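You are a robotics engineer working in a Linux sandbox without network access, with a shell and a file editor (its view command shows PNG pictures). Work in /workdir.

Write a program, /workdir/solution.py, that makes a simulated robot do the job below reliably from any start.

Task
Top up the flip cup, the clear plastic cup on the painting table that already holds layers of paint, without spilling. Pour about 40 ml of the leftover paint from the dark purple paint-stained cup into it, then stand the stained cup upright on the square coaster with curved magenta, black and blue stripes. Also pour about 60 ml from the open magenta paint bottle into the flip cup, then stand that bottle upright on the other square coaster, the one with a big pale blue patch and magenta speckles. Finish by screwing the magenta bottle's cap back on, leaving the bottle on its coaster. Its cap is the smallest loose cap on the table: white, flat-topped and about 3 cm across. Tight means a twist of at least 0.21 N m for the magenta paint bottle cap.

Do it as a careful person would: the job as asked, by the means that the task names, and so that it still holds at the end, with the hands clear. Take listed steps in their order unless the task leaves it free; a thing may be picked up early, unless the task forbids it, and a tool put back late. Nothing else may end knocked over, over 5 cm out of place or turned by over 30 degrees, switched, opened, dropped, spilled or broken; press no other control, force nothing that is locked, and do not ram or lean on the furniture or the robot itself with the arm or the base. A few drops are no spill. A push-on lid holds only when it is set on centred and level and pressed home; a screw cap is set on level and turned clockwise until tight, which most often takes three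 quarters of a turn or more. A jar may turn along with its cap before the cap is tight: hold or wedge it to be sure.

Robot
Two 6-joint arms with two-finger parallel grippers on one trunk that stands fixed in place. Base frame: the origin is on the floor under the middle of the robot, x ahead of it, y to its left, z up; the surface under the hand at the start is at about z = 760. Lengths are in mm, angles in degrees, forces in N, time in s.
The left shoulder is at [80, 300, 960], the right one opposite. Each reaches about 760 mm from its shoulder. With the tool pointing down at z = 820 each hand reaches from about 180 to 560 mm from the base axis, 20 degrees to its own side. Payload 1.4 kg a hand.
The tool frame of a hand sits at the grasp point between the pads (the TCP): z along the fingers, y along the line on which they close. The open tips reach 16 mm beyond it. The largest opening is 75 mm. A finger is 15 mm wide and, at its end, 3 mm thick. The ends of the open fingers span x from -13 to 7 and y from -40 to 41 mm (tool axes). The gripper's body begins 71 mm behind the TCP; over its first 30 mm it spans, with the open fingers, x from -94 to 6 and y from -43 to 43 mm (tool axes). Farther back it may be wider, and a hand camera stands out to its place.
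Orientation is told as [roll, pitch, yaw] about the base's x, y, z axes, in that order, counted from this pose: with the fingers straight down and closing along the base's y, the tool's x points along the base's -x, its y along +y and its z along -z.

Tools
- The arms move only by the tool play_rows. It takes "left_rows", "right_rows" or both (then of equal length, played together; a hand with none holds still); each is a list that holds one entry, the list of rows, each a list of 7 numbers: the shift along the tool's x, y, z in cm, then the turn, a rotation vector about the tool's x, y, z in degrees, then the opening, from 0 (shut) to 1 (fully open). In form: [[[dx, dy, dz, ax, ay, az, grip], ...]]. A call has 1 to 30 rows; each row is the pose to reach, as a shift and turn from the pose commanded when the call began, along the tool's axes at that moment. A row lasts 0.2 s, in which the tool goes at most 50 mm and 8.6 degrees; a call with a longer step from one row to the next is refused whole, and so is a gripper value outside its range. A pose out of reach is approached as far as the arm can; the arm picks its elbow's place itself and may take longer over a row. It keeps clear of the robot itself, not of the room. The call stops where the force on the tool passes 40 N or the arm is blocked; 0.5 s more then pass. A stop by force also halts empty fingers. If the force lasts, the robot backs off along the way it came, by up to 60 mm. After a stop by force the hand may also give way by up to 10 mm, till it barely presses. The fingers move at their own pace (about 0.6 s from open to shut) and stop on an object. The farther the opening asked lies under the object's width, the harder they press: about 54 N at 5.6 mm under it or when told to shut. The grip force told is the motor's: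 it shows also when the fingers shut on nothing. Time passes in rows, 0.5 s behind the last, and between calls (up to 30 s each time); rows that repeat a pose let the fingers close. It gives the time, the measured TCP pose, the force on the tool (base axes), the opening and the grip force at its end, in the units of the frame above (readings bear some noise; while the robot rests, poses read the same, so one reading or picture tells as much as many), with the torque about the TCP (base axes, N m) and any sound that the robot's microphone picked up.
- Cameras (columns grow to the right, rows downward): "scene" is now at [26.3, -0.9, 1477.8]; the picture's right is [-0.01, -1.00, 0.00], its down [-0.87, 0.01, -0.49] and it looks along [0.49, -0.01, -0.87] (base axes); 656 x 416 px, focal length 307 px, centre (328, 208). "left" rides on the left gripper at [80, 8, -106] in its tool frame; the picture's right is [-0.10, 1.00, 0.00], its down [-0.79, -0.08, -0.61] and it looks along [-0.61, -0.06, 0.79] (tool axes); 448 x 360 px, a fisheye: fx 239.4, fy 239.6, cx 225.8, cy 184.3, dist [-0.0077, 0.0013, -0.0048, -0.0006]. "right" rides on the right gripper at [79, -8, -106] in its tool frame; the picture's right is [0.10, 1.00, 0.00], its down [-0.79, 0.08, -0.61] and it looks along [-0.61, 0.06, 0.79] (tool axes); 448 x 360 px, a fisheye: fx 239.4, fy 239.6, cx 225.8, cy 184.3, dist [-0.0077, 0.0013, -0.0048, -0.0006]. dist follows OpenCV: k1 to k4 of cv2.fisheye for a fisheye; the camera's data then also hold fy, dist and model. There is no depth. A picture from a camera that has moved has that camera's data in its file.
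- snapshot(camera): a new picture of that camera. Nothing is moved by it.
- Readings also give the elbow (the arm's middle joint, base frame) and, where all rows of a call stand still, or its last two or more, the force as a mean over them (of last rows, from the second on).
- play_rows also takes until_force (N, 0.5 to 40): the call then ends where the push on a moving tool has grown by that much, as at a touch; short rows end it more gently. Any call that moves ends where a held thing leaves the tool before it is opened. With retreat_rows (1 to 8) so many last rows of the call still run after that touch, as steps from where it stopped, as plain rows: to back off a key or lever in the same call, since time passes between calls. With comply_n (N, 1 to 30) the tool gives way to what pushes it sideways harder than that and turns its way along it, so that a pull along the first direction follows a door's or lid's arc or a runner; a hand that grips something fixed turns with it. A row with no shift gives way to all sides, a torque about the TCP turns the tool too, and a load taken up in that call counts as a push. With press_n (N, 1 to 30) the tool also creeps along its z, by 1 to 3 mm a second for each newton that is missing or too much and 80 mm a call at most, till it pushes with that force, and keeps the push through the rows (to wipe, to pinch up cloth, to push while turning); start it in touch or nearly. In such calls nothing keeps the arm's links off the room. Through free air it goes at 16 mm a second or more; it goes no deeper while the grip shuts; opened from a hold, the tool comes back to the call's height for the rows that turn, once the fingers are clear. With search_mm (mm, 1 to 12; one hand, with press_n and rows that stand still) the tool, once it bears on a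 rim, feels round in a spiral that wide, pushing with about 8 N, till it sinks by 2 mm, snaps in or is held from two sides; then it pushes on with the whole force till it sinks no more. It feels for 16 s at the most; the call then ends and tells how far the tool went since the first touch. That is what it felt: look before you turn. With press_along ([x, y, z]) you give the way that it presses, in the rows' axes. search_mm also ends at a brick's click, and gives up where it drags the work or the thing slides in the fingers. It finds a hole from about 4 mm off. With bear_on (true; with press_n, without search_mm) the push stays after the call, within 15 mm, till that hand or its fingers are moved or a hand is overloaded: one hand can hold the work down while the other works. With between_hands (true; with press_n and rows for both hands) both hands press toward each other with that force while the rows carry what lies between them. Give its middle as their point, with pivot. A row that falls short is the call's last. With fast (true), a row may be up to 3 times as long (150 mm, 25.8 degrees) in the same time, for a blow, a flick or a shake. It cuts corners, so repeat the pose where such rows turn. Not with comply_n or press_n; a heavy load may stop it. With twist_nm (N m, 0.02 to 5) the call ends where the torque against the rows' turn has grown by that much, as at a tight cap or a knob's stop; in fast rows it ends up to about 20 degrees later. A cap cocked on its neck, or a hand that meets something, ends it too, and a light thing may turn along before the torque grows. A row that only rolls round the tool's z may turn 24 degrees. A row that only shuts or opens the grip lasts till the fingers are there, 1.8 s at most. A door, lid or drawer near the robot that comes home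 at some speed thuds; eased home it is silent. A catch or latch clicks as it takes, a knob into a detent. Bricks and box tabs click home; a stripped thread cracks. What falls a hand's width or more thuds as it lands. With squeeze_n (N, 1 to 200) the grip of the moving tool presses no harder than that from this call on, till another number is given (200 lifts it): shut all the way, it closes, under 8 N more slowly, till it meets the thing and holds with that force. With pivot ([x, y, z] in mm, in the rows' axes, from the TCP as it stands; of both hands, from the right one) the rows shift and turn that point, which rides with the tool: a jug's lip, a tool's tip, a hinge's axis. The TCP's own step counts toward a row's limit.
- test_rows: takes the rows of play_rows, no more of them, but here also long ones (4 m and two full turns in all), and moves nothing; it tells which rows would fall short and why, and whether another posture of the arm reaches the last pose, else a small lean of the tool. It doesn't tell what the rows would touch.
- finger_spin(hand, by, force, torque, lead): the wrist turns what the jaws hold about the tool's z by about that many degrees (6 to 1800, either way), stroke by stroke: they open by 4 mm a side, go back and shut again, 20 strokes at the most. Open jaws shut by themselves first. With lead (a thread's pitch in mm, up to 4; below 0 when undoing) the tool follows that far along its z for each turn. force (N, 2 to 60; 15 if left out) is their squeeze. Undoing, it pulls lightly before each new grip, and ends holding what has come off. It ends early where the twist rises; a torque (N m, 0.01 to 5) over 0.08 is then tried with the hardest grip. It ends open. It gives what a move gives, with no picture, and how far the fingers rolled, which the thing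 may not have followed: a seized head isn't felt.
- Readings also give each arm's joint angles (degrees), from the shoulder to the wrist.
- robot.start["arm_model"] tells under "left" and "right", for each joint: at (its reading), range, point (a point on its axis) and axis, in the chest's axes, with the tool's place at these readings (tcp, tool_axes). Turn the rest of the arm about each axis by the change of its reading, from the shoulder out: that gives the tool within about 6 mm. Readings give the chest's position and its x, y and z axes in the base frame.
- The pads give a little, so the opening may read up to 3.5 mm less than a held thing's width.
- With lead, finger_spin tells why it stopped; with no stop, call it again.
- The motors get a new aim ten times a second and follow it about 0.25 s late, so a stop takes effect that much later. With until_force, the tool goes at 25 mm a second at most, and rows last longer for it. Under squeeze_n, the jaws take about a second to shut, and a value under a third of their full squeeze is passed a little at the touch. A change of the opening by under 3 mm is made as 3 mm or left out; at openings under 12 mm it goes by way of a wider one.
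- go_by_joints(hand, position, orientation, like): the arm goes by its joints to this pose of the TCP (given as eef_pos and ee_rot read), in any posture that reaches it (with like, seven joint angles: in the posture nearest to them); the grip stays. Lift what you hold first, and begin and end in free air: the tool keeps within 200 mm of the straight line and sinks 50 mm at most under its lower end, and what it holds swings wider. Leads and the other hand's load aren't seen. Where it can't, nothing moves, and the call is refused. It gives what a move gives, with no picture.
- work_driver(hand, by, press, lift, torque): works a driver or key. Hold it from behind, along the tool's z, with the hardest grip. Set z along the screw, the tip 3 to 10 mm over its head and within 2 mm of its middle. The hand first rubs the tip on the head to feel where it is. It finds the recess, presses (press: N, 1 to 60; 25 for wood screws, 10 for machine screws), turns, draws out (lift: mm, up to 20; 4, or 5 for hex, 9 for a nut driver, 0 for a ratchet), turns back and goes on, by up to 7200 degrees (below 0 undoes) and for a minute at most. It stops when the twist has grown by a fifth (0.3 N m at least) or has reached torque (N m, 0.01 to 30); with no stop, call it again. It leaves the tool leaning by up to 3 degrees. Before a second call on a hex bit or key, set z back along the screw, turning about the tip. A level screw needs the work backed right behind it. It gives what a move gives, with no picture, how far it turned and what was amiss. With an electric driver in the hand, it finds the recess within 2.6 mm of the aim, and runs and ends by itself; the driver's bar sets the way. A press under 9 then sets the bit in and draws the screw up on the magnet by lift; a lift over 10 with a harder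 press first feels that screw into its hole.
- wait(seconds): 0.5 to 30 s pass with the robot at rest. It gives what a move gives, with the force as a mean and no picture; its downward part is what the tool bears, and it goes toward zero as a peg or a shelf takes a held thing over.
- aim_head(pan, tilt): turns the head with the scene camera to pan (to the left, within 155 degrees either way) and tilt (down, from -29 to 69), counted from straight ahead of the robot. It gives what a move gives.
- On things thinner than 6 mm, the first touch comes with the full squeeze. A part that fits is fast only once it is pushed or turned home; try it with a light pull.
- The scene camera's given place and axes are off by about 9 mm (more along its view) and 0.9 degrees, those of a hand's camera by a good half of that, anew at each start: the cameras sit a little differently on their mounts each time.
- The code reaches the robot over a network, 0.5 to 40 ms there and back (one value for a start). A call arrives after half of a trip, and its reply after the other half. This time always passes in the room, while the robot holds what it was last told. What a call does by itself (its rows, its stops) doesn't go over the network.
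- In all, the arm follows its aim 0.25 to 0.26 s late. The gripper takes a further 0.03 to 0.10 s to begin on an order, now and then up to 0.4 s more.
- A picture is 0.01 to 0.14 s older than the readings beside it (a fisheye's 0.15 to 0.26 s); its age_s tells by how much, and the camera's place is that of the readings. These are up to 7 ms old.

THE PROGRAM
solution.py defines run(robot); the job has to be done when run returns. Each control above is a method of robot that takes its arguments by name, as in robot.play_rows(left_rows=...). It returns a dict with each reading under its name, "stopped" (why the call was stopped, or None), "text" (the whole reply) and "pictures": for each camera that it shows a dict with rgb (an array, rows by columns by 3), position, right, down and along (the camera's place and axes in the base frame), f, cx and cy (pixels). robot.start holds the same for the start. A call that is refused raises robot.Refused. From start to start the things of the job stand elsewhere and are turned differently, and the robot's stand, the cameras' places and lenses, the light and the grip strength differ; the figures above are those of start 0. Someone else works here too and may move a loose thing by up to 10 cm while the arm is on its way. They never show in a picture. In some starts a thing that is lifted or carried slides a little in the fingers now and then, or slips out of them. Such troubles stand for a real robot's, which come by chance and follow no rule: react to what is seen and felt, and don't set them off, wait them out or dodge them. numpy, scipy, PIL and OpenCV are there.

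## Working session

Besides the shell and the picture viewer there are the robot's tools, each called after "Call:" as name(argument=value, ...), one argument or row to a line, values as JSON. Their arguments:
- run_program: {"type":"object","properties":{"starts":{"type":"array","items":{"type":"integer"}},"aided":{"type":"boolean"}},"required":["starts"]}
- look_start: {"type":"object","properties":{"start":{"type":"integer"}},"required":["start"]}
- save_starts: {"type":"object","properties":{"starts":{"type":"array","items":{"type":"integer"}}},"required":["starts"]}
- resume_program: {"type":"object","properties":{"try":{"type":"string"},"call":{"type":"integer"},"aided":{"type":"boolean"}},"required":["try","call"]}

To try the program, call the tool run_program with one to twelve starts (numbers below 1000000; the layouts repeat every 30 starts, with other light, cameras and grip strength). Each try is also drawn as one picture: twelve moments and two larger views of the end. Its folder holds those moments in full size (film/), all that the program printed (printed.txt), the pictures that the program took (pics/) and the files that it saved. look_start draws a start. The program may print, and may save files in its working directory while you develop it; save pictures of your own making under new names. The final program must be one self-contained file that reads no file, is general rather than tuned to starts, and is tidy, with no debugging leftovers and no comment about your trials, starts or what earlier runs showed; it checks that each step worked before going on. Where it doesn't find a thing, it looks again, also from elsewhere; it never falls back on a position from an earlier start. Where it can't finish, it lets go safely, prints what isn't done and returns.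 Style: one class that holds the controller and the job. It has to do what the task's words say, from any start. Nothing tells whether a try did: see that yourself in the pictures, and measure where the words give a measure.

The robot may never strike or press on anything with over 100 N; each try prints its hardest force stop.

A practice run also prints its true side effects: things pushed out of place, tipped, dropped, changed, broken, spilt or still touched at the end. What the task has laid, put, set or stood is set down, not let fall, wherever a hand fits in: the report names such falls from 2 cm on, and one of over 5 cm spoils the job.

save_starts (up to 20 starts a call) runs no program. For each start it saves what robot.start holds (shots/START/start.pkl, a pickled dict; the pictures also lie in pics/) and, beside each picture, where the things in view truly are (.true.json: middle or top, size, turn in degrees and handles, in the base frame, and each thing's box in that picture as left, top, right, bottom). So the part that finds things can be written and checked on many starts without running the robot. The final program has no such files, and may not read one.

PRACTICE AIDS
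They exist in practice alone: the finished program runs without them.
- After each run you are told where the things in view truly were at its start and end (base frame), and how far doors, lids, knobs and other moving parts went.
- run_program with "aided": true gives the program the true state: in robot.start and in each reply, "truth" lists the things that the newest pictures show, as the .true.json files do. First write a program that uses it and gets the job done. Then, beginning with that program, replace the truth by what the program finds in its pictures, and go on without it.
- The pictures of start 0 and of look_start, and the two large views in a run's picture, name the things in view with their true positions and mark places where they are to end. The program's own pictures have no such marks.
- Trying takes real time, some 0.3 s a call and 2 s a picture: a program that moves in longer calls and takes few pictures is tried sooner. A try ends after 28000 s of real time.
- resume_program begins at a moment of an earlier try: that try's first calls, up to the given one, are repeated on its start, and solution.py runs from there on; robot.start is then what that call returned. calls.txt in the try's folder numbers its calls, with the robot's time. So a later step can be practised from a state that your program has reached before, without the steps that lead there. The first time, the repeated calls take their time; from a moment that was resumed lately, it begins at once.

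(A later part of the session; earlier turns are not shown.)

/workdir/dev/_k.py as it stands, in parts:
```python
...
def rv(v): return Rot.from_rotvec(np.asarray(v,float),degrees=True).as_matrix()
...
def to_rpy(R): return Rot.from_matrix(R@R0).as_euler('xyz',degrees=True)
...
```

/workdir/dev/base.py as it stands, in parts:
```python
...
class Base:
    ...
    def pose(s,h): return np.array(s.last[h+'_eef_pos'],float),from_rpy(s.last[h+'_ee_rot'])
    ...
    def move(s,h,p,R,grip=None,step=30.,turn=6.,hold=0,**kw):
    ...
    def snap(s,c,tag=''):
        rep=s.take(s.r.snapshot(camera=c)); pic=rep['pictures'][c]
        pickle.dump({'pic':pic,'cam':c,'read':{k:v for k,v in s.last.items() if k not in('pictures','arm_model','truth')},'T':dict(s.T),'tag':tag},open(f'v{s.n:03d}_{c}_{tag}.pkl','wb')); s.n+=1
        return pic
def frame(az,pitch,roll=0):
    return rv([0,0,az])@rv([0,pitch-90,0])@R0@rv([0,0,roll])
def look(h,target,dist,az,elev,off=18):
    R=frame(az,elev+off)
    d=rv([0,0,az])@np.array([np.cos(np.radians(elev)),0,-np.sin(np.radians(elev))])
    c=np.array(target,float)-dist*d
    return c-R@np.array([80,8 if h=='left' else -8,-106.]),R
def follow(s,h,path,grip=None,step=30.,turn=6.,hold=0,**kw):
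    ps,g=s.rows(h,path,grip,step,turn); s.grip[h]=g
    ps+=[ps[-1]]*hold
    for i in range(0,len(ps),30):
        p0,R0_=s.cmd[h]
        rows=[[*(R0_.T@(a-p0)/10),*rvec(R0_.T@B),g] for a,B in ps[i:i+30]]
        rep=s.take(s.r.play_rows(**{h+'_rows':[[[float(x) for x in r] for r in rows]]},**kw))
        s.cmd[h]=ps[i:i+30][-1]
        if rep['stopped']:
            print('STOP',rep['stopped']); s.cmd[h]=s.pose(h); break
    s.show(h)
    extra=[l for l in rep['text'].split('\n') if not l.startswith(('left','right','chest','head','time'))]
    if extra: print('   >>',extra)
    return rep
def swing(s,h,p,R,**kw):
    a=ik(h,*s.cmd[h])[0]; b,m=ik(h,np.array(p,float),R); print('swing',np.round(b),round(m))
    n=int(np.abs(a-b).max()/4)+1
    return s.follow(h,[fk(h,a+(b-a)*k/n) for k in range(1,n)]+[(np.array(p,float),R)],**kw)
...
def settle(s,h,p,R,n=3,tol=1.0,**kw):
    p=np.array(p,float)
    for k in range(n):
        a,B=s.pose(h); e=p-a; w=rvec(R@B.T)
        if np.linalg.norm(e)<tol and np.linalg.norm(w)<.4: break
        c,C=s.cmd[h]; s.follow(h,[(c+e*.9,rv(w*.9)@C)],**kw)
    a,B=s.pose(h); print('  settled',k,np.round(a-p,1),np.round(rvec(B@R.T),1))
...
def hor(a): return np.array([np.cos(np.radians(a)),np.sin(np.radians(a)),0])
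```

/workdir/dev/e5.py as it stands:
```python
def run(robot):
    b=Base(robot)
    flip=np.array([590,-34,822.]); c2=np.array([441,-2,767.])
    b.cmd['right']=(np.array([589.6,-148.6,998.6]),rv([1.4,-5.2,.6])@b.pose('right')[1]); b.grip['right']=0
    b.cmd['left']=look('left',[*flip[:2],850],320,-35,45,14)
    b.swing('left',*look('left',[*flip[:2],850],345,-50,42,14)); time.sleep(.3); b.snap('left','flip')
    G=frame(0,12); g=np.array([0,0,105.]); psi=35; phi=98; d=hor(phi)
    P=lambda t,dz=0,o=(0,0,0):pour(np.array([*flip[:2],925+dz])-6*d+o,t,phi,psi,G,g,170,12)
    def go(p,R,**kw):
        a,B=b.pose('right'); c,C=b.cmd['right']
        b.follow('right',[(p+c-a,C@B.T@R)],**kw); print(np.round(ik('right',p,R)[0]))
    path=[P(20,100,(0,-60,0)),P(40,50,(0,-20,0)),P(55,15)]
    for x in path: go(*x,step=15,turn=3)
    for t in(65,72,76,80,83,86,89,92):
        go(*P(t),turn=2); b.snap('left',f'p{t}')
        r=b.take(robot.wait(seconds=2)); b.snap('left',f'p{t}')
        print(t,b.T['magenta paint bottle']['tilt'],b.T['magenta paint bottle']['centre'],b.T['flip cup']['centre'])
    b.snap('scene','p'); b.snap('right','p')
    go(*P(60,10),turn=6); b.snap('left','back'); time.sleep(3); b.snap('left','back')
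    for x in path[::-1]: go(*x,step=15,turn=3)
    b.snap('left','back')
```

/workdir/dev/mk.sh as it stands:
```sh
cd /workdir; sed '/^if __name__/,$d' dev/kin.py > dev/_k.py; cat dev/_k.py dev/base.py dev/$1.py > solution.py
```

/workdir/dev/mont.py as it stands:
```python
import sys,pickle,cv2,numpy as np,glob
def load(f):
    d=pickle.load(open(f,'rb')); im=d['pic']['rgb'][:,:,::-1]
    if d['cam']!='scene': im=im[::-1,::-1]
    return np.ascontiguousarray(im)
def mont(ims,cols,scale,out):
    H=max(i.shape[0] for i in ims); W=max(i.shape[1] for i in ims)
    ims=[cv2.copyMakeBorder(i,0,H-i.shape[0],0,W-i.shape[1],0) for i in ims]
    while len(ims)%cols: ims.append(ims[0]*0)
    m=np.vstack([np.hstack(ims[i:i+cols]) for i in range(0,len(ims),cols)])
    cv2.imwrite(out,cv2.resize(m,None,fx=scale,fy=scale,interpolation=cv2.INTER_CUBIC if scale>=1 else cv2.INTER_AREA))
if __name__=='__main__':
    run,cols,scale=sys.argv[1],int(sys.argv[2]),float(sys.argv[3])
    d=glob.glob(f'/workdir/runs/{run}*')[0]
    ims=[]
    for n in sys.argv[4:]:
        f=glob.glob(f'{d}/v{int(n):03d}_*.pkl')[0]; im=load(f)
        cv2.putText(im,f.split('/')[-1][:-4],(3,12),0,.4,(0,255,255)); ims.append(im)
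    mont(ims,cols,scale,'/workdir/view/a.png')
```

```bash
cd /workdir; cat > dev/crop.py <<'E'
import sys
from mont import *
run,cols,scale=sys.argv[1],int(sys.argv[2]),float(sys.argv[3]); x0,y0,x1,y1=map(int,sys.argv[4].split(','))
d=glob.glob(f'/workdir/runs/{run}*')[0]; ims=[]
for n in sys.argv[5:]:
    f=glob.glob(f'{d}/v{int(n):03d}_*.pkl')[0]; im=cv2.resize(load(f)[y0:y1,x0:x1],None,fx=scale,fy=scale,interpolation=cv2.INTER_CUBIC)
    cv2.putText(im,f.split('/')[-1][:-4],(3,12),0,.4,(0,0,255)); ims.append(im)
mont(ims,cols,1,'/workdir/view/b.png')
E
grep -E "^[0-9]" runs/007_start0/printed.txt | cut -c1-80; python3 dev/crop.py 007 7 1.8 160,160,290,340 $(seq 0 16) 19 20 21
```

```text
65 64 [604.0, -116.0, 903.0] [590.0, -34.0, 822.0]
72 71 [603.0, -118.0, 905.0] [590.0, -34.0, 822.0]
76 75 [601.0, -119.0, 906.0] [590.0, -34.0, 822.0]
80 80 [602.0, -119.0, 915.0] [590.0, -34.0, 822.0]
83 82 [603.0, -119.0, 920.0] [590.0, -34.0, 822.0]
86 82 [603.0, -118.0, 920.0] [590.0, -34.0, 822.0]
89 82 [603.0, -118.0, 920.0] [590.0, -34.0, 822.0]
92 82 [603.0, -118.0, 920.0] [590.0, -34.0, 822.0]
```

View /workdir/view/b.png

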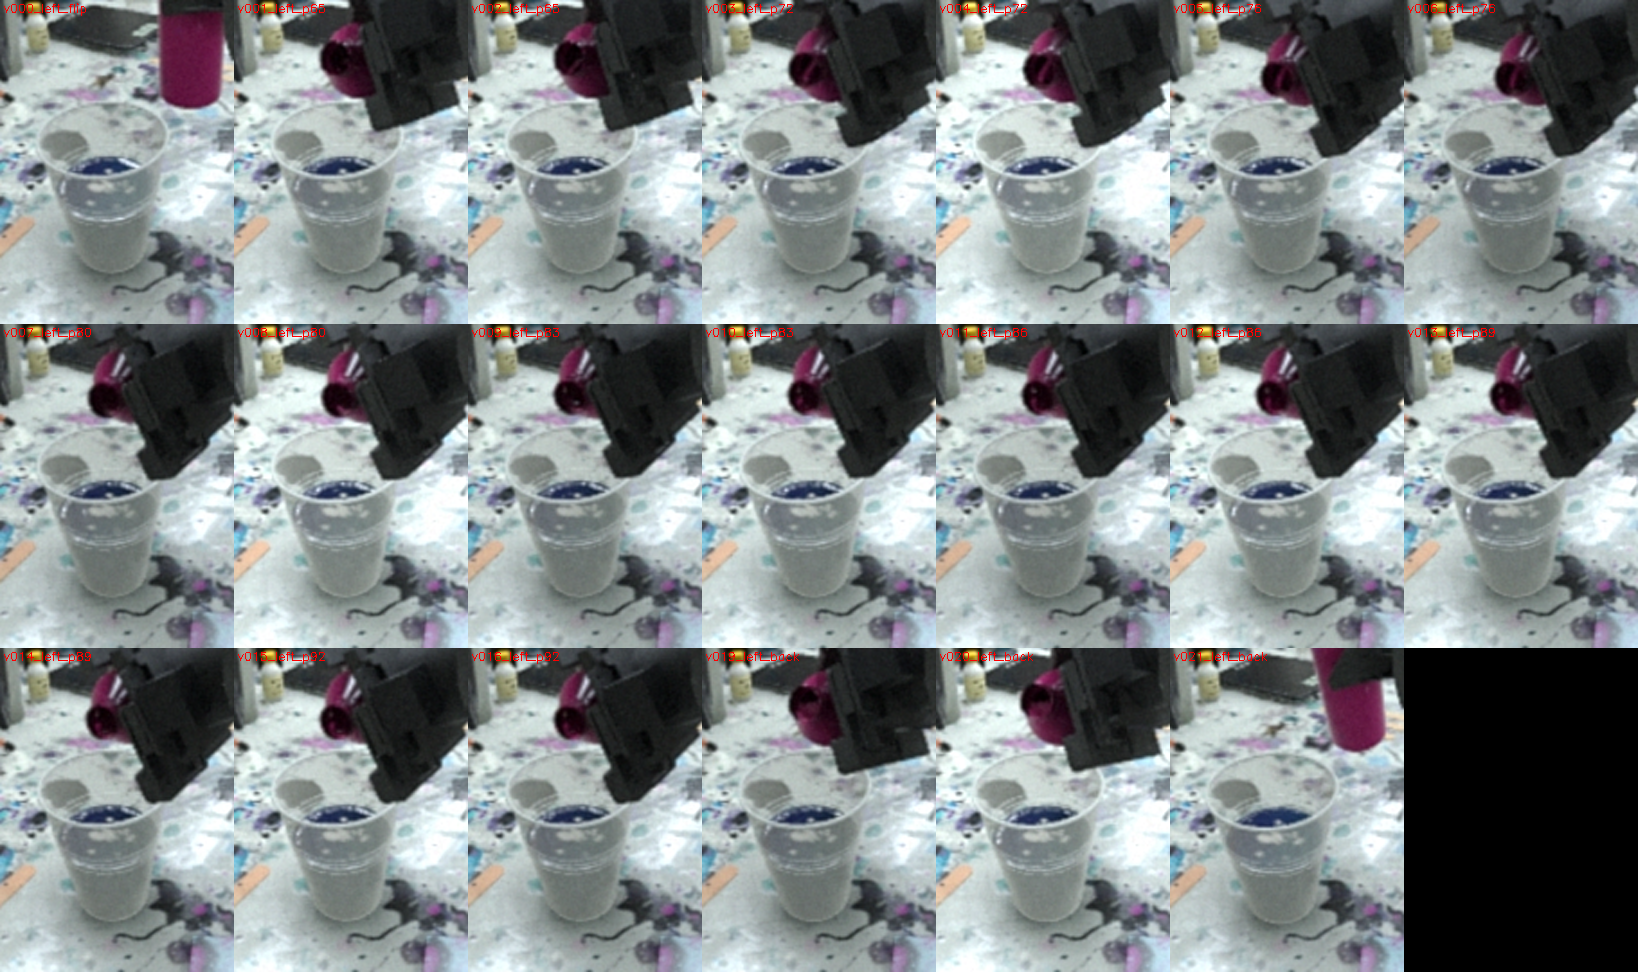

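```bash
cd /workdir; cat runs/007_start0/printed.txt | cut -c1-260 | sed -n 1,12p; grep ">>" runs/007_start0/printed.txt | head; python3 -c "
import pickle,glob
for n in (9,11,13,15,19,21):
    d=pickle.load(open(glob.glob(f'runs/007*/v{n:03d}_*')[0],'rb'))['read']; print(d['right_joint angles'],d['right_eef_pos'],d['right_ee_rot'],d['left_eef_pos'])
"; python3 dev/mont.py 007 2 1.3 17 18
```

```text
swing [ 26.  35.   0.  48.  65.  77. -20.] 11
 left t 145.1 cmd [ 499.8   61.  1037.7] err [  0.6  -1.6 -23.1] [0.7 0.5 0.3] F [7.3, -3.9, 2.8] [0.04, 0.03, 0.06] w 74.9 0.0
 right t 147.9 cmd [ 604.6 -130.3  999.1] err [-12.6  -2.4 -18.1] [-0.2  3.5 -0.7] F [-4.7, -1.3, -3.4] [0.09, -0.07, -0.05] w 56.8 20.9
[ 15.  23.   0. 107. -19.  76. -24.]
 right t 149.8 cmd [ 610.5 -108.   951. ] err [-12.7  -2.8 -16.5] [ 0.2  3.5 -0.5] F [-6.3, -3.0, -1.8] [0.14, 0.0, 0.04] w 56.8 22.1
[ 23.  29.   0. 103. -16.  91. -39.]
 right t 151.6 cmd [611.9 -96.7 929.1] err [-11.4  -4.5 -13.8] [ 0.   3.3 -0.3] F [-5.9, -3.2, -0.4] [0.12, 0.07, 0.06] w 56.8 21.9
[ 27.  34.   0. 100. -15. 102. -50.]
 right t 153.1 cmd [611.2 -98.8 922.2] err [-8.6 -3.9 -6.9] [ 0.6  2.3 -0.6] F [-4.2, -2.7, -0.5] [0.17, 0.0, 0.01] w 56.8 22.1
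[ 29.  36.   0.  99. -14. 108. -57.]
65 64 [604.0, -116.0, 903.0] [590.0, -34.0, 822.0]
 right t 157.0 cmd [ 608.5 -101.1  923. ] err [-7.  -2.2 -6.7] [ 0.9  1.9 -0.1] F [-4.4, -2.5, -1.8] [0.24, -0.01, 0.06] w 56.8 22.1
[31.5, 37.6, 0.0, 95.0, -10.2, 118.7, -70.4] [601.0, -104.7, 928.3] [-62.0, -2.4, 87.3] [500.3, 60.1, 1015.0]
[31.5, 37.6, 0.0, 94.9, -10.2, 118.7, -70.4] [601.0, -104.5, 928.3] [-62.0, -2.4, 87.4] [500.3, 60.2, 1015.1]
[31.5, 37.6, 0.0, 94.9, -10.2, 118.7, -70.5] [601.0, -104.4, 928.2] [-62.0, -2.4, 87.4] [500.3, 60.2, 1015.2]
[31.5, 37.7, 0.0, 94.9, -10.2, 118.7, -70.5] [601.0, -104.3, 928.2] [-62.0, -2.3, 87.4] [500.3, 60.3, 1015.3]
[28.6, 35.4, 0.0, 97.8, -12.7, 107.7, -53.8] [601.0, -100.7, 915.8] [-58.4, -22.6, 85.0] [500.2, 60.5, 1015.5]
[12.6, 24.6, 0.0, 108.1, -21.0, 74.5, -24.7] [598.6, -151.9, 952.4] [-40.0, -62.3, 72.7] [500.1, 60.6, 1015.7]
```

View /workdir/view/a.png

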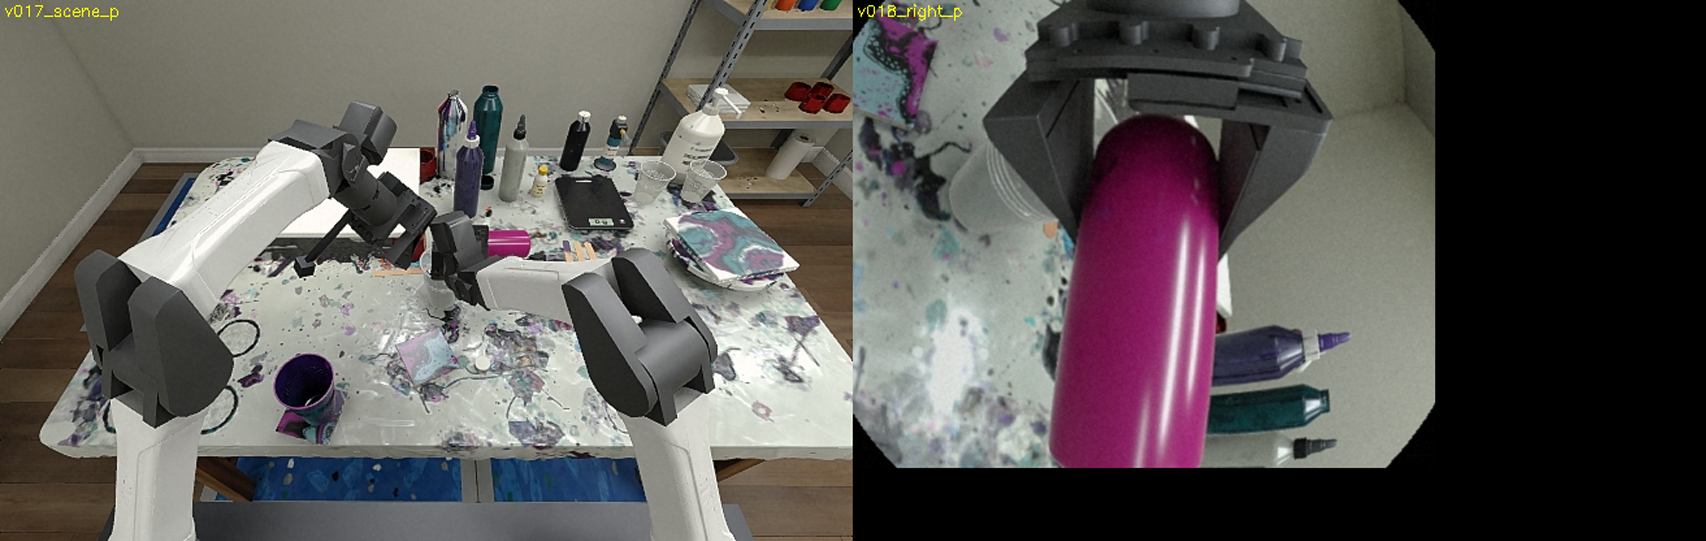

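```bash
cd /workdir; python3 - <<'E'
s=open('dev/base.py').read()
s=s.replace("""extra=[l for l in rep['text'].split('\\n') if not l.startswith(('left','right','chest','head','time'))]""","""extra=[l for l in rep['text'].split('\\n') if not l.startswith(('left_','right_','chest','head','time','left joints allow','right joints allow'))]""")
open('dev/base.py','w').write(s)
s=open('dev/e5.py').read()
s=s.replace("    b.swing('left',*look('left',[*flip[:2],850],345,-50,42,14)); time","    b.move('right',[560,-230,998.6],b.cmd['right'][1])\n    b.swing('left',*look('left',[*flip[:2],850],380,-65,42,14)); time")
s=s.replace("(65,72,76,80,83,86,89,92)","(65,76,82,85,88,91,94,97)").replace("925+dz","930+dz")
open('dev/e5.py','w').write(s)
E
python3 -c "
import pickle,glob
d=pickle.load(open(glob.glob(f'runs/007*/v013_*')[0],'rb'))['read']; print([k for k in d if not k.startswith(('left_','right_'))], d['stopped'])"; sh dev/mk.sh e5
```

```text
['stopped', 'text', 'time_s', 'chest position', 'chest axes', 'head pan, tilt', 'taken', "left joints allow a turn about the tool's z of", "right joints allow a turn about the tool's z of", 'right hand out of reach, approached as far as the arm can'] None
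```

Call:
resume_program(
  try="006_start0",
  call=118,
  aided=true,
)

```text
start 0: the program ran to its end; ended at 193 s after 47 calls; force stops 0; side effects: magenta bottle is still touched; picture: runs/008_start0/film.png
truly, at the start (base frame, mm): paint stained cup middle [477.0, 259.0, 822.0], turned 174.0 degrees; flip cup middle [590.0, -34.0, 822.0], turned -175.0 degrees; magenta and black coaster middle [327.0, 208.0, 763.0], turned 76.0 degrees; magenta paint bottle middle [579.0, -152.0, 845.0], turned 139.0 degrees; pale blue and magenta coaster middle [441.0, -2.0, 763.0], turned -65.0 degrees; magenta paint bottle cap middle [420.0, -110.0, 768.0], turned -90.0 degrees; toothpick middle [677.0, 255.0, 761.0], turned -66.0 degrees; purple coated stir stick middle [700.0, -350.0, 761.0], turned -4.0 degrees; clean stir stick middle [696.0, -380.0, 761.0], turned -1.0 degrees; clean stir stick middle [692.0, -410.0, 761.0], turned 2.0 degrees; plastic riser middle [718.0, 476.0, 791.0], turned -90.0 degrees; orange stained stir stick middle [668.0, 56.0, 761.0], turned -85.0 degrees; plastic riser middle [739.0, 44.0, 791.0], turned -90.0 degrees
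truly, at the end (base frame, mm): paint stained cup middle [330.0, 196.0, 829.0], turned 164.0 degrees; flip cup middle [590.0, -33.0, 822.0], turned -175.0 degrees; magenta and black coaster middle [327.0, 208.0, 763.0], turned 75.0 degrees; magenta paint bottle middle [594.0, -139.0, 950.0], turned 160.0 degrees; pale blue and magenta coaster middle [441.0, -2.0, 763.0], turned -65.0 degrees; magenta paint bottle cap middle [420.0, -110.0, 768.0], turned -90.0 degrees; plastic riser middle [739.0, 44.0, 791.0], turned -90.0 degrees; orange stained stir stick middle [668.0, 56.0, 761.0], turned -85.0 degrees; purple paint bottle cap middle [883.0, -104.0, 1000.0], turned -90.0 degrees; purple paint bottle middle [883.0, -104.0, 872.0], turned -90.0 degrees; purple coated stir stick middle [700.0, -350.0, 761.0], turned -4.0 degrees; clean stir stick middle [696.0, -380.0, 761.0], turned -1.0 degrees; toothpick middle [677.0, 255.0, 761.0], turned -66.0 degrees; grey paint bottle cap middle [950.0, -230.0, 978.0], turned -90.0 degrees; grey paint bottle middle [950.0, -230.0, 861.0], turned -90.0 degrees; silicone oil bottle cap middle [960.0, -315.0, 841.0], turned -90.0 degrees
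0] [0.19, 0.04, 0.02] w 56.8 21.9
[ 27.  34.   0. 100. -14. 102. -50.]
 right t 155.2 cmd [612.1 -99.9 929. ] err [-10.3  -2.6 -13.5] [ 0.5  3.2 -0. ] F [-3.2, -3.1, -1.2] [0.16, 0.06, 0.02] w 56.8 22.1
[ 29.  35.   0.  99. -13. 108. -57.]
65 64 [603.0, -116.0, 903.0] [590.0, -34.0, 822.0]
 right t 159.5 cmd [ 610.2 -102.8  939.3] err [ -8.9  -1.9 -13.6] [0.5 2.9 0.2] F [-2.1, -2.6, -1.8] [0.18, -0.03, 0.03] w 56.8 21.5
[ 31.  36.   0.  96. -10. 115. -66.]
76 76 [603.0, -118.0, 916.0] [590.0, -34.0, 822.0]
 right t 163.1 cmd [ 608.8 -103.5  946.4] err [ -8.7  -1.9 -11.7] [0.6 2.5 0.1] F [-3.8, -3.3, -1.4] [0.15, -0.04, 0.06] w 56.8 21.3
[ 32.  37.   0.  95. -10. 119. -70.]
82 81 [602.0, -119.0, 926.0] [590.0, -34.0, 822.0]
 right t 166.6 cmd [ 608.6 -103.4  947.8] err [ -8.3  -1.7 -13. ] [0.7 2.5 0.4] F [-2.4, -2.6, -1.8] [0.17, 0.02, 0.06] w 56.8 22.0
[ 32.  37.   0.  94.  -9. 121. -73.]
85 85 [603.0, -119.0, 927.0] [590.0, -34.0, 822.0]
 right t 170.1 cmd [ 608.  -103.   952.6] err [ -7.8  -1.9 -13. ] [0.6 2.3 0.4] F [-7.9, -5.8, -2.8] [0.15, -0.05, 0.08] w 56.8 22.0
[ 32.  38.   0.  94.  -9. 122. -75.]
88 87 [603.0, -118.0, 933.0] [590.0, -34.0, 822.0]
 right t 173.6 cmd [ 607.3 -102.6  955.7] err [ -6.4  -1.7 -10.3] [0.7 2.2 0.2] F [-4.5, -4.2, -2.1] [0.18, -0.05, 0.02] w 56.8 21.4
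[ 33.  38.   0.  93.  -9. 124. -78.]
91 90 [603.0, -117.0, 939.0] [590.0, -34.0, 822.0]
 right t 177.0 cmd [ 606.  -101.8  956.7] err [-4.5 -1.  -5.9] [0.5 1.6 0.4] F [-3.2, -2.2, 0.1] [0.11, 0.09, 0.03] w 56.8 21.3
[ 33.  38.   0.  93.  -9. 126. -80.]
94 94 [604.0, -116.0, 945.0] [590.0, -34.0, 822.0]
 right t 180.5 cmd [ 604.1 -101.5  955.7] err [-4.3 -1.4 -4.5] [0.6 1.4 0.1] F [-3.9, -4.2, -1.5] [0.13, -0.02, 0.05] w 56.8 20.9
[ 34.  39.   0.  92. -10. 128. -83.]
97 96 [603.0, -116.0, 946.0] [590.0, -34.0, 822.0]
 right t 185.0 cmd [ 603.8 -100.3  922.2] err [-3.4 -2.7 -5.8] [-0.7  1.  -0.9] F [6.8, 4.4, -3.2] [0.0, 0.1, -0.05] w 56.8 21.1
[ 28.  34.   0.  99. -13. 105. -54.]
 right t 189.2 cmd [602.7 -96.8 923.4] err [-2.6 -4.6 -8.5] [-0.9  1.  -1.4] F [5.0, 2.2, -4.1] [0.0, 0.06, 0.09] w 56.8 21.7
[ 27.  34.   0. 100. -14. 102. -50.]
 right t 190.9 cmd [ 600.5 -105.8  946.4] err [ -6.    0.2 -12.8] [-0.9  2.  -0.4] F [4.5, 1.4, -2.4] [0.01, -0.04, 0.0] w 56.8 21.6
[ 23.  29.   0. 103. -15.  91. -39.]
 right t 192.9 cmd [ 601.5 -133.4  985.8] err [ -5.8  -0.5 -15.1] [-0.8  2.5 -0.7] F [5.2, 1.5, -2.7] [-0.09, 0.02, -0.05] w 56.8 22.0
[ 15.  23.   0. 106. -18.  76. -24.]
```

```bash
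cd /workdir; head -4 runs/008_start0/printed.txt | cut -c1-200; grep -E "^[0-9]|>>" runs/008_start0/printed.txt | cut -c1-280; python3 dev/crop.py 008 7 2 165,170,275,330 0 $(seq 5 16) 19 20 21
```

```text
 right t 144.7 cmd [ 560.  -230.   998.6] err [ -7.4  -1.4 -27.1] [ 0.   5.1 -1. ] F [5.1, 0.2, -4.2] [0.06, 0.05, -0.07] w 56.8 21.3
swing [ 18.  51.   0.  14.  91.  66. -41.] -3
 left t 147.2 cmd [ 516.5  104.7 1061.1] err [ -0.6  -1.1 -13.6] [ 0.  -0.8  0.6] F [2.7, -1.4, 2.8] [0.06, 0.01, 0.08] w 74.9 0.2
 right t 150.0 cmd [ 602.9 -131.4 1000.3] err [-11.5  -5.3 -17.4] [-0.2  3.6 -1. ] F [-6.1, -1.5, -2.7] [0.11, -0.02, -0.06] w 56.8 21.6
65 64 [603.0, -116.0, 903.0] [590.0, -34.0, 822.0]
76 76 [603.0, -118.0, 916.0] [590.0, -34.0, 822.0]
82 81 [602.0, -119.0, 926.0] [590.0, -34.0, 822.0]
85 85 [603.0, -119.0, 927.0] [590.0, -34.0, 822.0]
88 87 [603.0, -118.0, 933.0] [590.0, -34.0, 822.0]
91 90 [603.0, -117.0, 939.0] [590.0, -34.0, 822.0]
94 94 [604.0, -116.0, 945.0] [590.0, -34.0, 822.0]
97 96 [603.0, -116.0, 946.0] [590.0, -34.0, 822.0]
```

View /workdir/view/b.png

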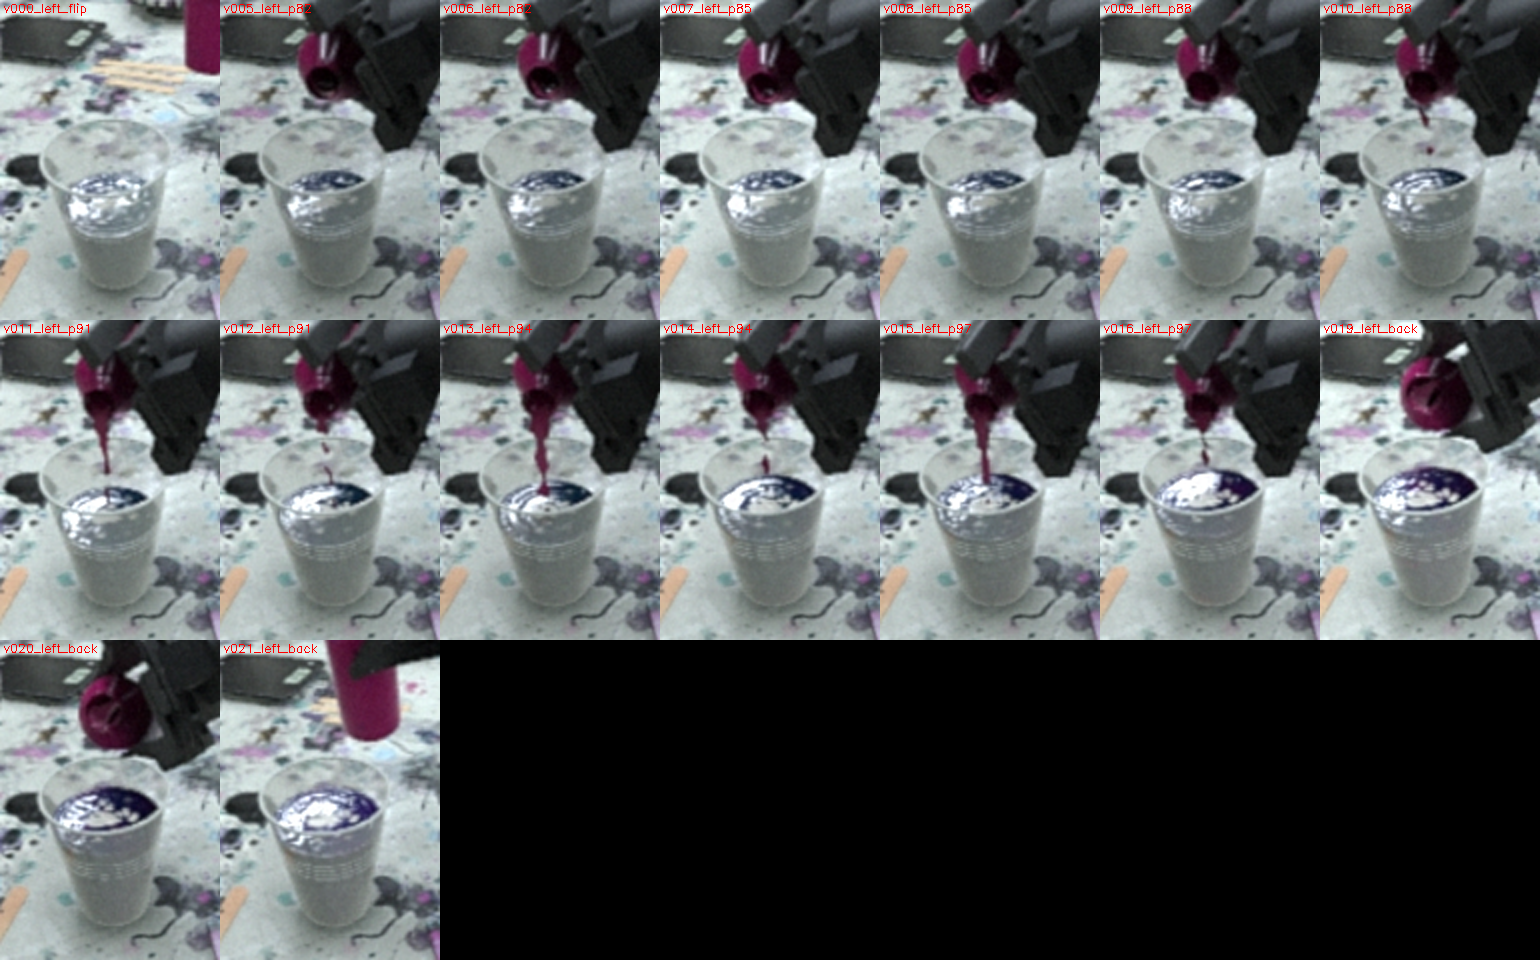

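```bash
cd /workdir; tail -1 runs/008_start0/calls.txt; cat >> dev/base.py <<'E'
def go(s,h,p,R,**kw):
    a,B=s.pose(h); c,C=s.cmd[h]
    return s.follow(h,[(np.array(p,float)+c-a,C@B.T@R)],**kw)
Base.go=go
E
cat > dev/e6.py <<'E'
def run(robot):
    b=Base(robot)
    c2=np.array([441,-2,767.]); cap=np.array([420,-110,760.])
    b.cmd['right']=(np.array([601.5,-133.4,985.8]),rv([.8,-2.5,.7])@b.pose('right')[1]); b.grip['right']=0
    b.swing('left',[400,250,1020],frame(-40,40))
    R=frame(38,12); d=hor(38); g=c2+[-6,-5,105]
    b.go('right',[520,-130,990],frame(25,12),turn=4); b.go('right',g+[0,0,60],R,turn=4)
    b.go('right',g+[0,0,15],R,step=12); b.settle('right',g+[0,0,15],R); b.snap('scene','pl'); print(b.T['magenta paint bottle'])
    c,C=b.cmd['right']
    for k in range(6): b.move('right',c-[0,0,7*k+7],C,step=3)
    b.snap('scene','pl'); print(b.T['magenta paint bottle'])
    b.settle('right',g,R)
    b.move('right',*b.cmd['right'],grip=1,hold=4)
    b.move('right',g-80*d+[0,0,8],R,step=10); b.move('right',g-90*d+[0,0,100],R); b.snap('scene','pl'); print(b.T['magenta paint bottle'])
    bot=np.array([*b.T['magenta paint bottle']['centre'][:2],767])
    R=frame(15,65); g=cap+[0,0,21]-4*hor(15)
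    b.swing('right',g+[0,0,100],R); time.sleep(.3); b.snap('right','cap')
    b.move('right',g+[0,0,25],R,grip=.75,step=15); b.settle('right',g+[0,0,25],R); time.sleep(.3); b.snap('right','cap')
    b.go('right',g,R,step=8); b.settle('right',g,R); time.sleep(.3); b.snap('right','cap')
    b.move('right',*b.cmd['right'],grip=0,hold=6,squeeze_n=20); b.snap('right','cap'); print(b.T['magenta paint bottle cap'],b.pose('right')[0])
    b.move('right',g+[0,-30,200],R); time.sleep(.3); b.snap('right','cap'); print(b.T['magenta paint bottle cap'],b.pose('right')[0])
    R=frame(-55,20); d=hor(-55); g=bot+[0,0,68]-4*d
    b.swing('left',g-90*d+[0,0,160],frame(-55,30)); b.move('left',g-70*d+[0,0,5],R); b.settle('left',g-70*d,R); time.sleep(.3); b.snap('left','hold')
    b.go('left',g,R,step=12); b.settle('left',g,R); time.sleep(.3); b.snap('left','hold')
    b.move('left',*b.cmd['left'],grip=0,hold=6,squeeze_n=40); b.snap('left','hold'); b.snap('scene','hold'); print(b.T['magenta paint bottle'])
    print(b.cmd)
E
sh dev/mk.sh e6
```

```text
165 192.9 s snapshot
```

Call:
resume_program(
  try="008_start0",
  call=165,
  aided=true,
)

```text
start 0: the program ran to its end; ended at 251 s after 51 calls; force stops 0; side effects: coaster was pushed out of place; leftover cup is still touched; magenta bottle is still touched; magenta bottle/cap is still touched; picture: runs/009_start0/film.png
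truly, at the start (base frame, mm): paint stained cup middle [477.0, 259.0, 822.0], turned 174.0 degrees; flip cup middle [590.0, -34.0, 822.0], turned -175.0 degrees; magenta and black coaster middle [327.0, 208.0, 763.0], turned 76.0 degrees; magenta paint bottle middle [579.0, -152.0, 845.0], turned 139.0 degrees; pale blue and magenta coaster middle [441.0, -2.0, 763.0], turned -65.0 degrees; magenta paint bottle cap middle [420.0, -110.0, 768.0], turned -90.0 degrees; toothpick middle [677.0, 255.0, 761.0], turned -66.0 degrees; purple coated stir stick middle [700.0, -350.0, 761.0], turned -4.0 degrees; clean stir stick middle [696.0, -380.0, 761.0], turned -1.0 degrees; clean stir stick middle [692.0, -410.0, 761.0], turned 2.0 degrees; plastic riser middle [718.0, 476.0, 791.0], turned -90.0 degrees; orange stained stir stick middle [668.0, 56.0, 761.0], turned -85.0 degrees; plastic riser middle [739.0, 44.0, 791.0], turned -90.0 degrees
truly, at the end (base frame, mm): paint stained cup middle [353.0, 111.0, 835.0], turned 176.0 degrees; flip cup middle [590.0, -33.0, 822.0], turned -175.0 degrees; magenta and black coaster middle [352.0, 156.0, 763.0], turned 81.0 degrees; magenta paint bottle middle [441.0, -9.0, 853.0], turned 162.0 degrees; pale blue and magenta coaster middle [441.0, -2.0, 763.0], turned -65.0 degrees; magenta paint bottle cap middle [416.0, -141.0, 969.0], turned -89.0 degrees; orange stained stir stick middle [668.0, 56.0, 761.0], turned -85.0 degrees; plastic riser middle [739.0, 44.0, 791.0], turned -90.0 degrees; purple coated stir stick middle [700.0, -350.0, 761.0], turned -4.0 degrees; clean stir stick middle [696.0, -380.0, 761.0], turned -1.0 degrees; clean stir stick middle [692.0, -410.0, 761.0], turned 2.0 degrees
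0.2 -0.4 -0.1]
 right t 236.1 cmd [ 411.8 -116.9  772.5] err [4.7 6.7 8.2] [ 1.2 -1.4 -0.4] F [-1.0, -0.7, 0.4] [0.05, -0.06, -0.05] w 30.7 15.7
{'name': 'magenta paint bottle cap', 'centre': [421.0, -113.0, 769.0], 'size': [32.0, 31.0, 17.0], 'yaw': -89.0, 'tilt': 0, 'foot_top_z': [760.0, 777.0]} [ 416.5 -110.2  780.7]
 right t 238.1 cmd [ 416.1 -141.   981. ] err [-3.2  1.1 -2.9] [ 0.  -0.  -0.7] F [0.1, 0.3, -2.4] [0.02, 0.0, -0.06] w 30.7 16.7
{'name': 'magenta paint bottle cap', 'centre': [416.0, -140.0, 966.0], 'size': [32.0, 31.0, 17.0], 'yaw': -89.0, 'tilt': 0, 'foot_top_z': [957.0, 974.0]} [ 412.9 -139.9  978.1]
swing [ 28.  -9.   0. 127.   4.  67. -15.] 48
 left t 240.6 cmd [384.1  67.  995. ] err [0.3 0.6 3.4] [-0.3  0.3 -0.3] F [0.6, 2.3, 0.9] [0.02, 0.01, -0.09] w 74.9 0.0
 left t 242.5 cmd [395.6  50.6 840. ] err [ 1.9 -0.6  2.9] [-0.2 -0.1  0. ] F [1.0, 0.0, 5.0] [0.14, 0.08, 0.04] w 74.9 0.1
 left t 243.2 cmd [393.8  51.2 832.9] err [ 5.6 -1.6  9.9] [-0.9 -1.5  0.1] F [-0.2, 1.6, 8.0] [0.64, 0.55, -0.05] w 74.9 0.0
 left t 243.9 cmd [390.3  52.1 825.9] err [ 8.7 -2.9 15.9] [-1.5 -2.9 -0.1] F [-0.3, 1.8, 8.5] [0.65, 0.47, -0.08] w 74.9 0.0
 left t 244.6 cmd [387.2  53.4 819.8] err [12.2 -4.2 21. ] [-1.7 -4.3  0.1] F [-0.4, 2.1, 7.7] [0.7, 0.45, -0.18] w 74.9 0.1
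  settled 2 [ 3.8 -1.4  5.8] [-0.3 -1.6  0.2]
 left t 246.7 cmd [423.6  -2.6 814. ] err [ 8.4  0.1 19.6] [-1.5 -2.5  0.4] F [-3.7, 4.9, 11.2] [1.29, 0.9, -0.08] w 74.9 0.1
 left t 247.4 cmd [426.9  -6.4 815.2] err [ 8.5  0.5 21. ] [-1.8 -2.2  0.6] F [-3.8, 4.9, 12.7] [1.23, 0.87, 0.01] w 74.9 0.1
 left t 248.1 cmd [427.2  -7.1 814.1] err [ 8.2  0.2 21.7] [-1.9 -2.   0.8] F [-3.9, 5.5, 12.4] [1.51, 1.17, 0.05] w 74.9 0.0
  settled 2 [-0.3 -0.2  0.8] [-0.1  0.3  0.2]
 left t 251.0 cmd [427.2  -7.1 814.1] err [ 8.7 -1.5 22.4] [-1.9 -2.2  0.6] F [-2.8, 3.4, 12.8] [1.49, 1.08, -0.03] w 56.8 32.6
{'name': 'magenta paint bottle', 'centre': [441.0, -9.0, 853.0], 'size': [58.0, 58.0, 170.0], 'yaw': 162.0, 'tilt': 0, 'foot_top_z': [767.0, 938.0]}
{'left': (array([427.16071564,  -7.10166738, 814.13      ]), array([[-0.22896644,  0.82471569,  0.51712513],
       [ 0.3116399 ,  0.56538152, -0.76369124],
       [-0.92220114, -0.01370285, -0.38646771]])), 'right': (array([ 416.13629669, -141.03527618,  981.        ]), array([[-8.75426098e-01, -2.58819045e-01,  4.08217894e-01],
       [-2.34569716e-01,  9.65925826e-01,  1.09381655e-01],
       [-4.22618262e-01, -3.31210212e-17, -9.06307787e-01]]))}
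```

```bash
cd /workdir; grep -vE "^ left" runs/009_start0/printed.txt | cut -c1-170 | sed -n 6,24p; python3 dev/mont.py 009 4 .7 3 4 6 7 8 9 10 11; tail -1 runs/009_start0/calls.txt
```

```text
 right t 204.3 cmd [438.2  -7.8 891.6] err [-3.  -0.1 -5.7] [-1.4  0.8 -0.4] F [0.2, 1.2, -1.3] [0.0, -0.06, -0.05] w 56.8 21.0
 right t 205.3 cmd [438.1  -7.  892.6] err [-3.6 -0.2 -6.9] [-1.2  1.1 -0.4] F [1.2, 1.6, 0.2] [-0.05, 0.14, -0.04] w 56.8 21.6
  settled 2 [-0.5 -0.2 -1.3] [ 0.2  0.3 -0. ]
{'name': 'magenta paint bottle', 'centre': [436.0, -12.0, 864.0], 'size': [58.0, 58.0, 170.0], 'yaw': 161.0, 'tilt': 0, 'foot_top_z': [778.0, 949.0]}
 right t 206.6 cmd [438.1  -7.  885.6] err [-2.6 -0.4 -3.4] [-1.   1.  -0.5] F [0.0, 0.2, 3.3] [-0.08, 0.1, 0.01] w 56.8 21.2
 right t 207.7 cmd [438.1  -7.  878.6] err [-2.8 -0.2 -3.8] [-1.   1.  -0.5] F [-0.2, 0.6, 0.9] [-0.04, 0.09, 0.02] w 56.8 21.0
 right t 208.8 cmd [438.1  -7.  871.6] err [-1.5  1.   2.7] [-0.3  0.  -0.5] F [0.6, 0.0, 2.3] [-0.13, 0.08, 0.04] w 56.8 21.7
 right t 210.0 cmd [438.1  -7.  864.6] err [0.2 2.5 9.7] [ 0.7 -1.2 -0.4] F [-2.7, -1.7, 3.2] [-0.12, 0.15, 0.0] w 56.8 21.1
 right t 211.1 cmd [438.1  -7.  857.6] err [ 2.2  3.5 15.9] [ 1.5 -2.2 -0.4] F [-3.4, -1.6, 4.9] [-0.1, 0.18, -0.06] w 56.8 21.3
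 right t 212.2 cmd [438.1  -7.  850.6] err [ 3.2  5.3 22.5] [ 2.3 -3.2 -0.4] F [-2.1, -2.0, 5.8] [-0.05, 0.15, 0.04] w 56.8 21.3
{'name': 'magenta paint bottle', 'centre': [444.0, -6.0, 852.0], 'size': [58.0, 58.0, 170.0], 'yaw': 161.0, 'tilt': 0, 'foot_top_z': [767.0, 937.0]}
 right t 213.0 cmd [432.4 -11.7 849.6] err [ 6.5  7.4 23.4] [ 3.4 -4.1 -0.3] F [-0.8, 0.0, -1.5] [0.16, -0.02, -0.03] w 56.8 21.2
 right t 213.7 cmd [428.9 -14.2 848.7] err [ 8.   9.  23.9] [ 3.8 -4.  -0.3] F [1.9, -0.8, -1.0] [0.12, -0.11, 0.02] w 56.8 21.2
 right t 214.4 cmd [427.2 -15.8 848.2] err [ 9.6  9.8 24.5] [ 4.1 -4.  -0.2] F [2.1, 1.6, -1.8] [0.2, -0.11, -0.02] w 56.8 21.3
  settled 2 [1.8 1.  0.7] [0.4 0.1 0.1]
 right t 216.1 cmd [427.2 -15.8 848.2] err [3.1 3.7 8.4] [ 1.2 -1.2 -0.5] F [0.6, 0.9, -1.1] [0.07, -0.03, 0.0] w 74.6 0.1
 right t 218.2 cmd [372.  -56.3 880. ] err [1.1 2.  0.6] [ 0.1 -0.4 -0.6] F [2.4, 1.5, -0.1] [-0.13, 0.07, 0.05] w 74.6 0.1
 right t 219.6 cmd [364.1 -62.4 972. ] err [-2.3  0.  -1.6] [ 0.  -0.4 -0.4] F [0.1, -1.8, -4.7] [0.08, -0.07, 0.03] w 74.6 0.1
{'name': 'magenta paint bottle', 'centre': [438.0, -10.0, 852.0], 'size': [58.0, 58.0, 170.0], 'yaw': 161.0, 'tilt': 0, 'foot_top_z': [767.0, 937.0]}
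216 251.0 s snapshot
```

View /workdir/view/a.png

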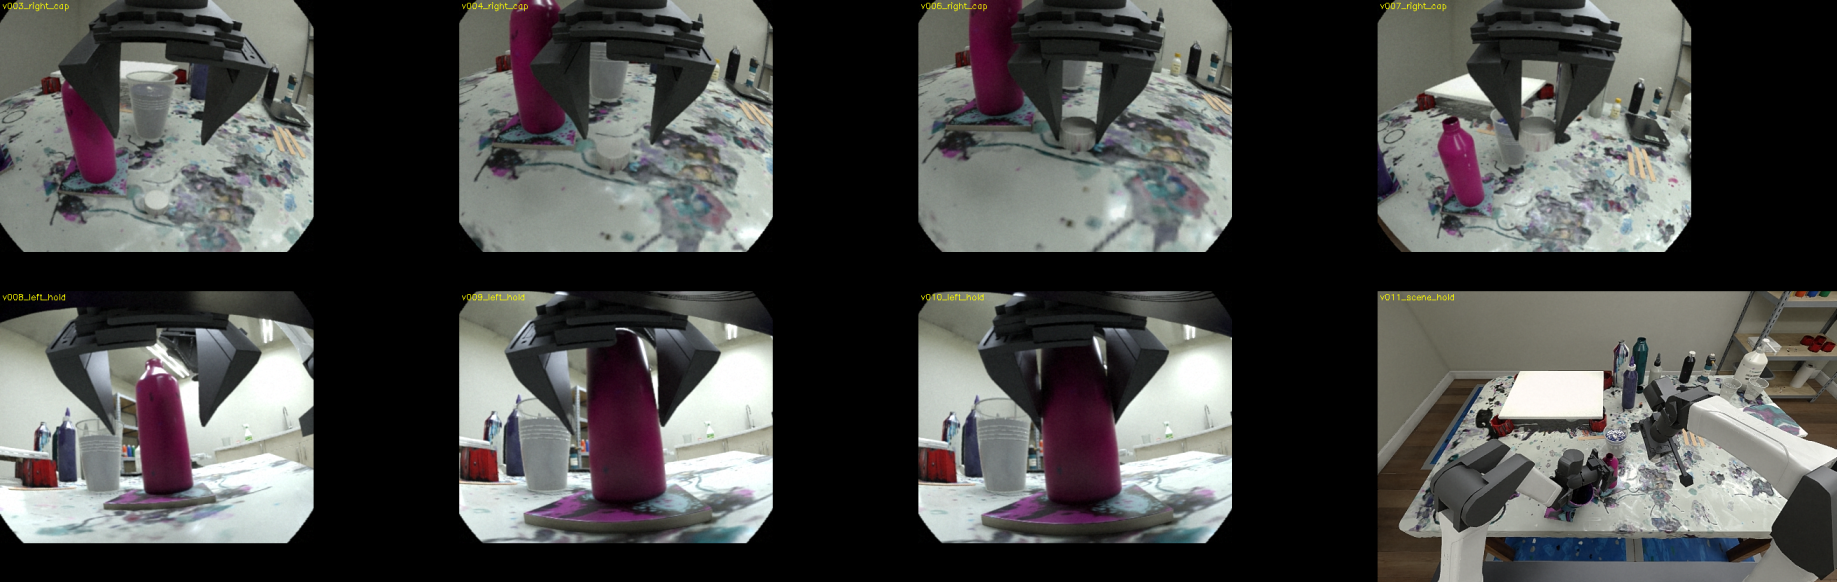

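```bash
cd /workdir; tail -16 runs/009_start0/calls.txt | head -4; cat > dev/e7.py <<'E'
def run(robot):
    b=Base(robot)
    bot=np.array([438,-10,767.])
    b.cmd['right']=(np.array([416.1,-141,981]),frame(15,65)); b.grip['right']=0
    b.cmd['left']=(np.array([400,250,1020.]),frame(-40,40))
    R=frame(-98,20); d=hor(-98); g=bot+[0,0,68]-4*d
    b.swing('left',g-90*d+[0,0,160],frame(-98,25)); b.move('left',g-70*d+[0,0,5],R); b.settle('left',g-70*d,R); time.sleep(.3); b.snap('left','hold')
    b.go('left',g,R,step=12); b.settle('left',g,R); time.sleep(.3); b.snap('left','hold')
    b.move('left',*b.cmd['left'],grip=0,hold=6,squeeze_n=40); b.snap('left','hold'); b.snap('scene','hold'); print(b.T['magenta paint bottle'])
    bot=np.array([*b.T['magenta paint bottle']['centre'][:2],767])
    R=frame(40,65); g=bot+[0,0,170+12+25]-4*hor(40)
    b.go('right',g+[0,0,20],R); b.settle('right',g,R); time.sleep(.3); b.snap('right','over'); b.snap('scene','over'); print(b.T['magenta paint bottle cap'])
    for k in range(2):
        g[:2]+=bot[:2]-b.T['magenta paint bottle cap']['centre'][:2]; g[2]-=8
        b.settle('right',g,R,tol=.5); time.sleep(.3); b.snap('right','over'); print(b.T['magenta paint bottle cap'],b.T['magenta paint bottle']['centre'])
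    print(b.cmd['right'][0],to_rpy(b.cmd['right'][1]))
E
sh dev/mk.sh e7
```

```text
201 236.1 s snapshot
202 238.1 s play_rows
203 238.4 s snapshot
204 240.6 s play_rows
```

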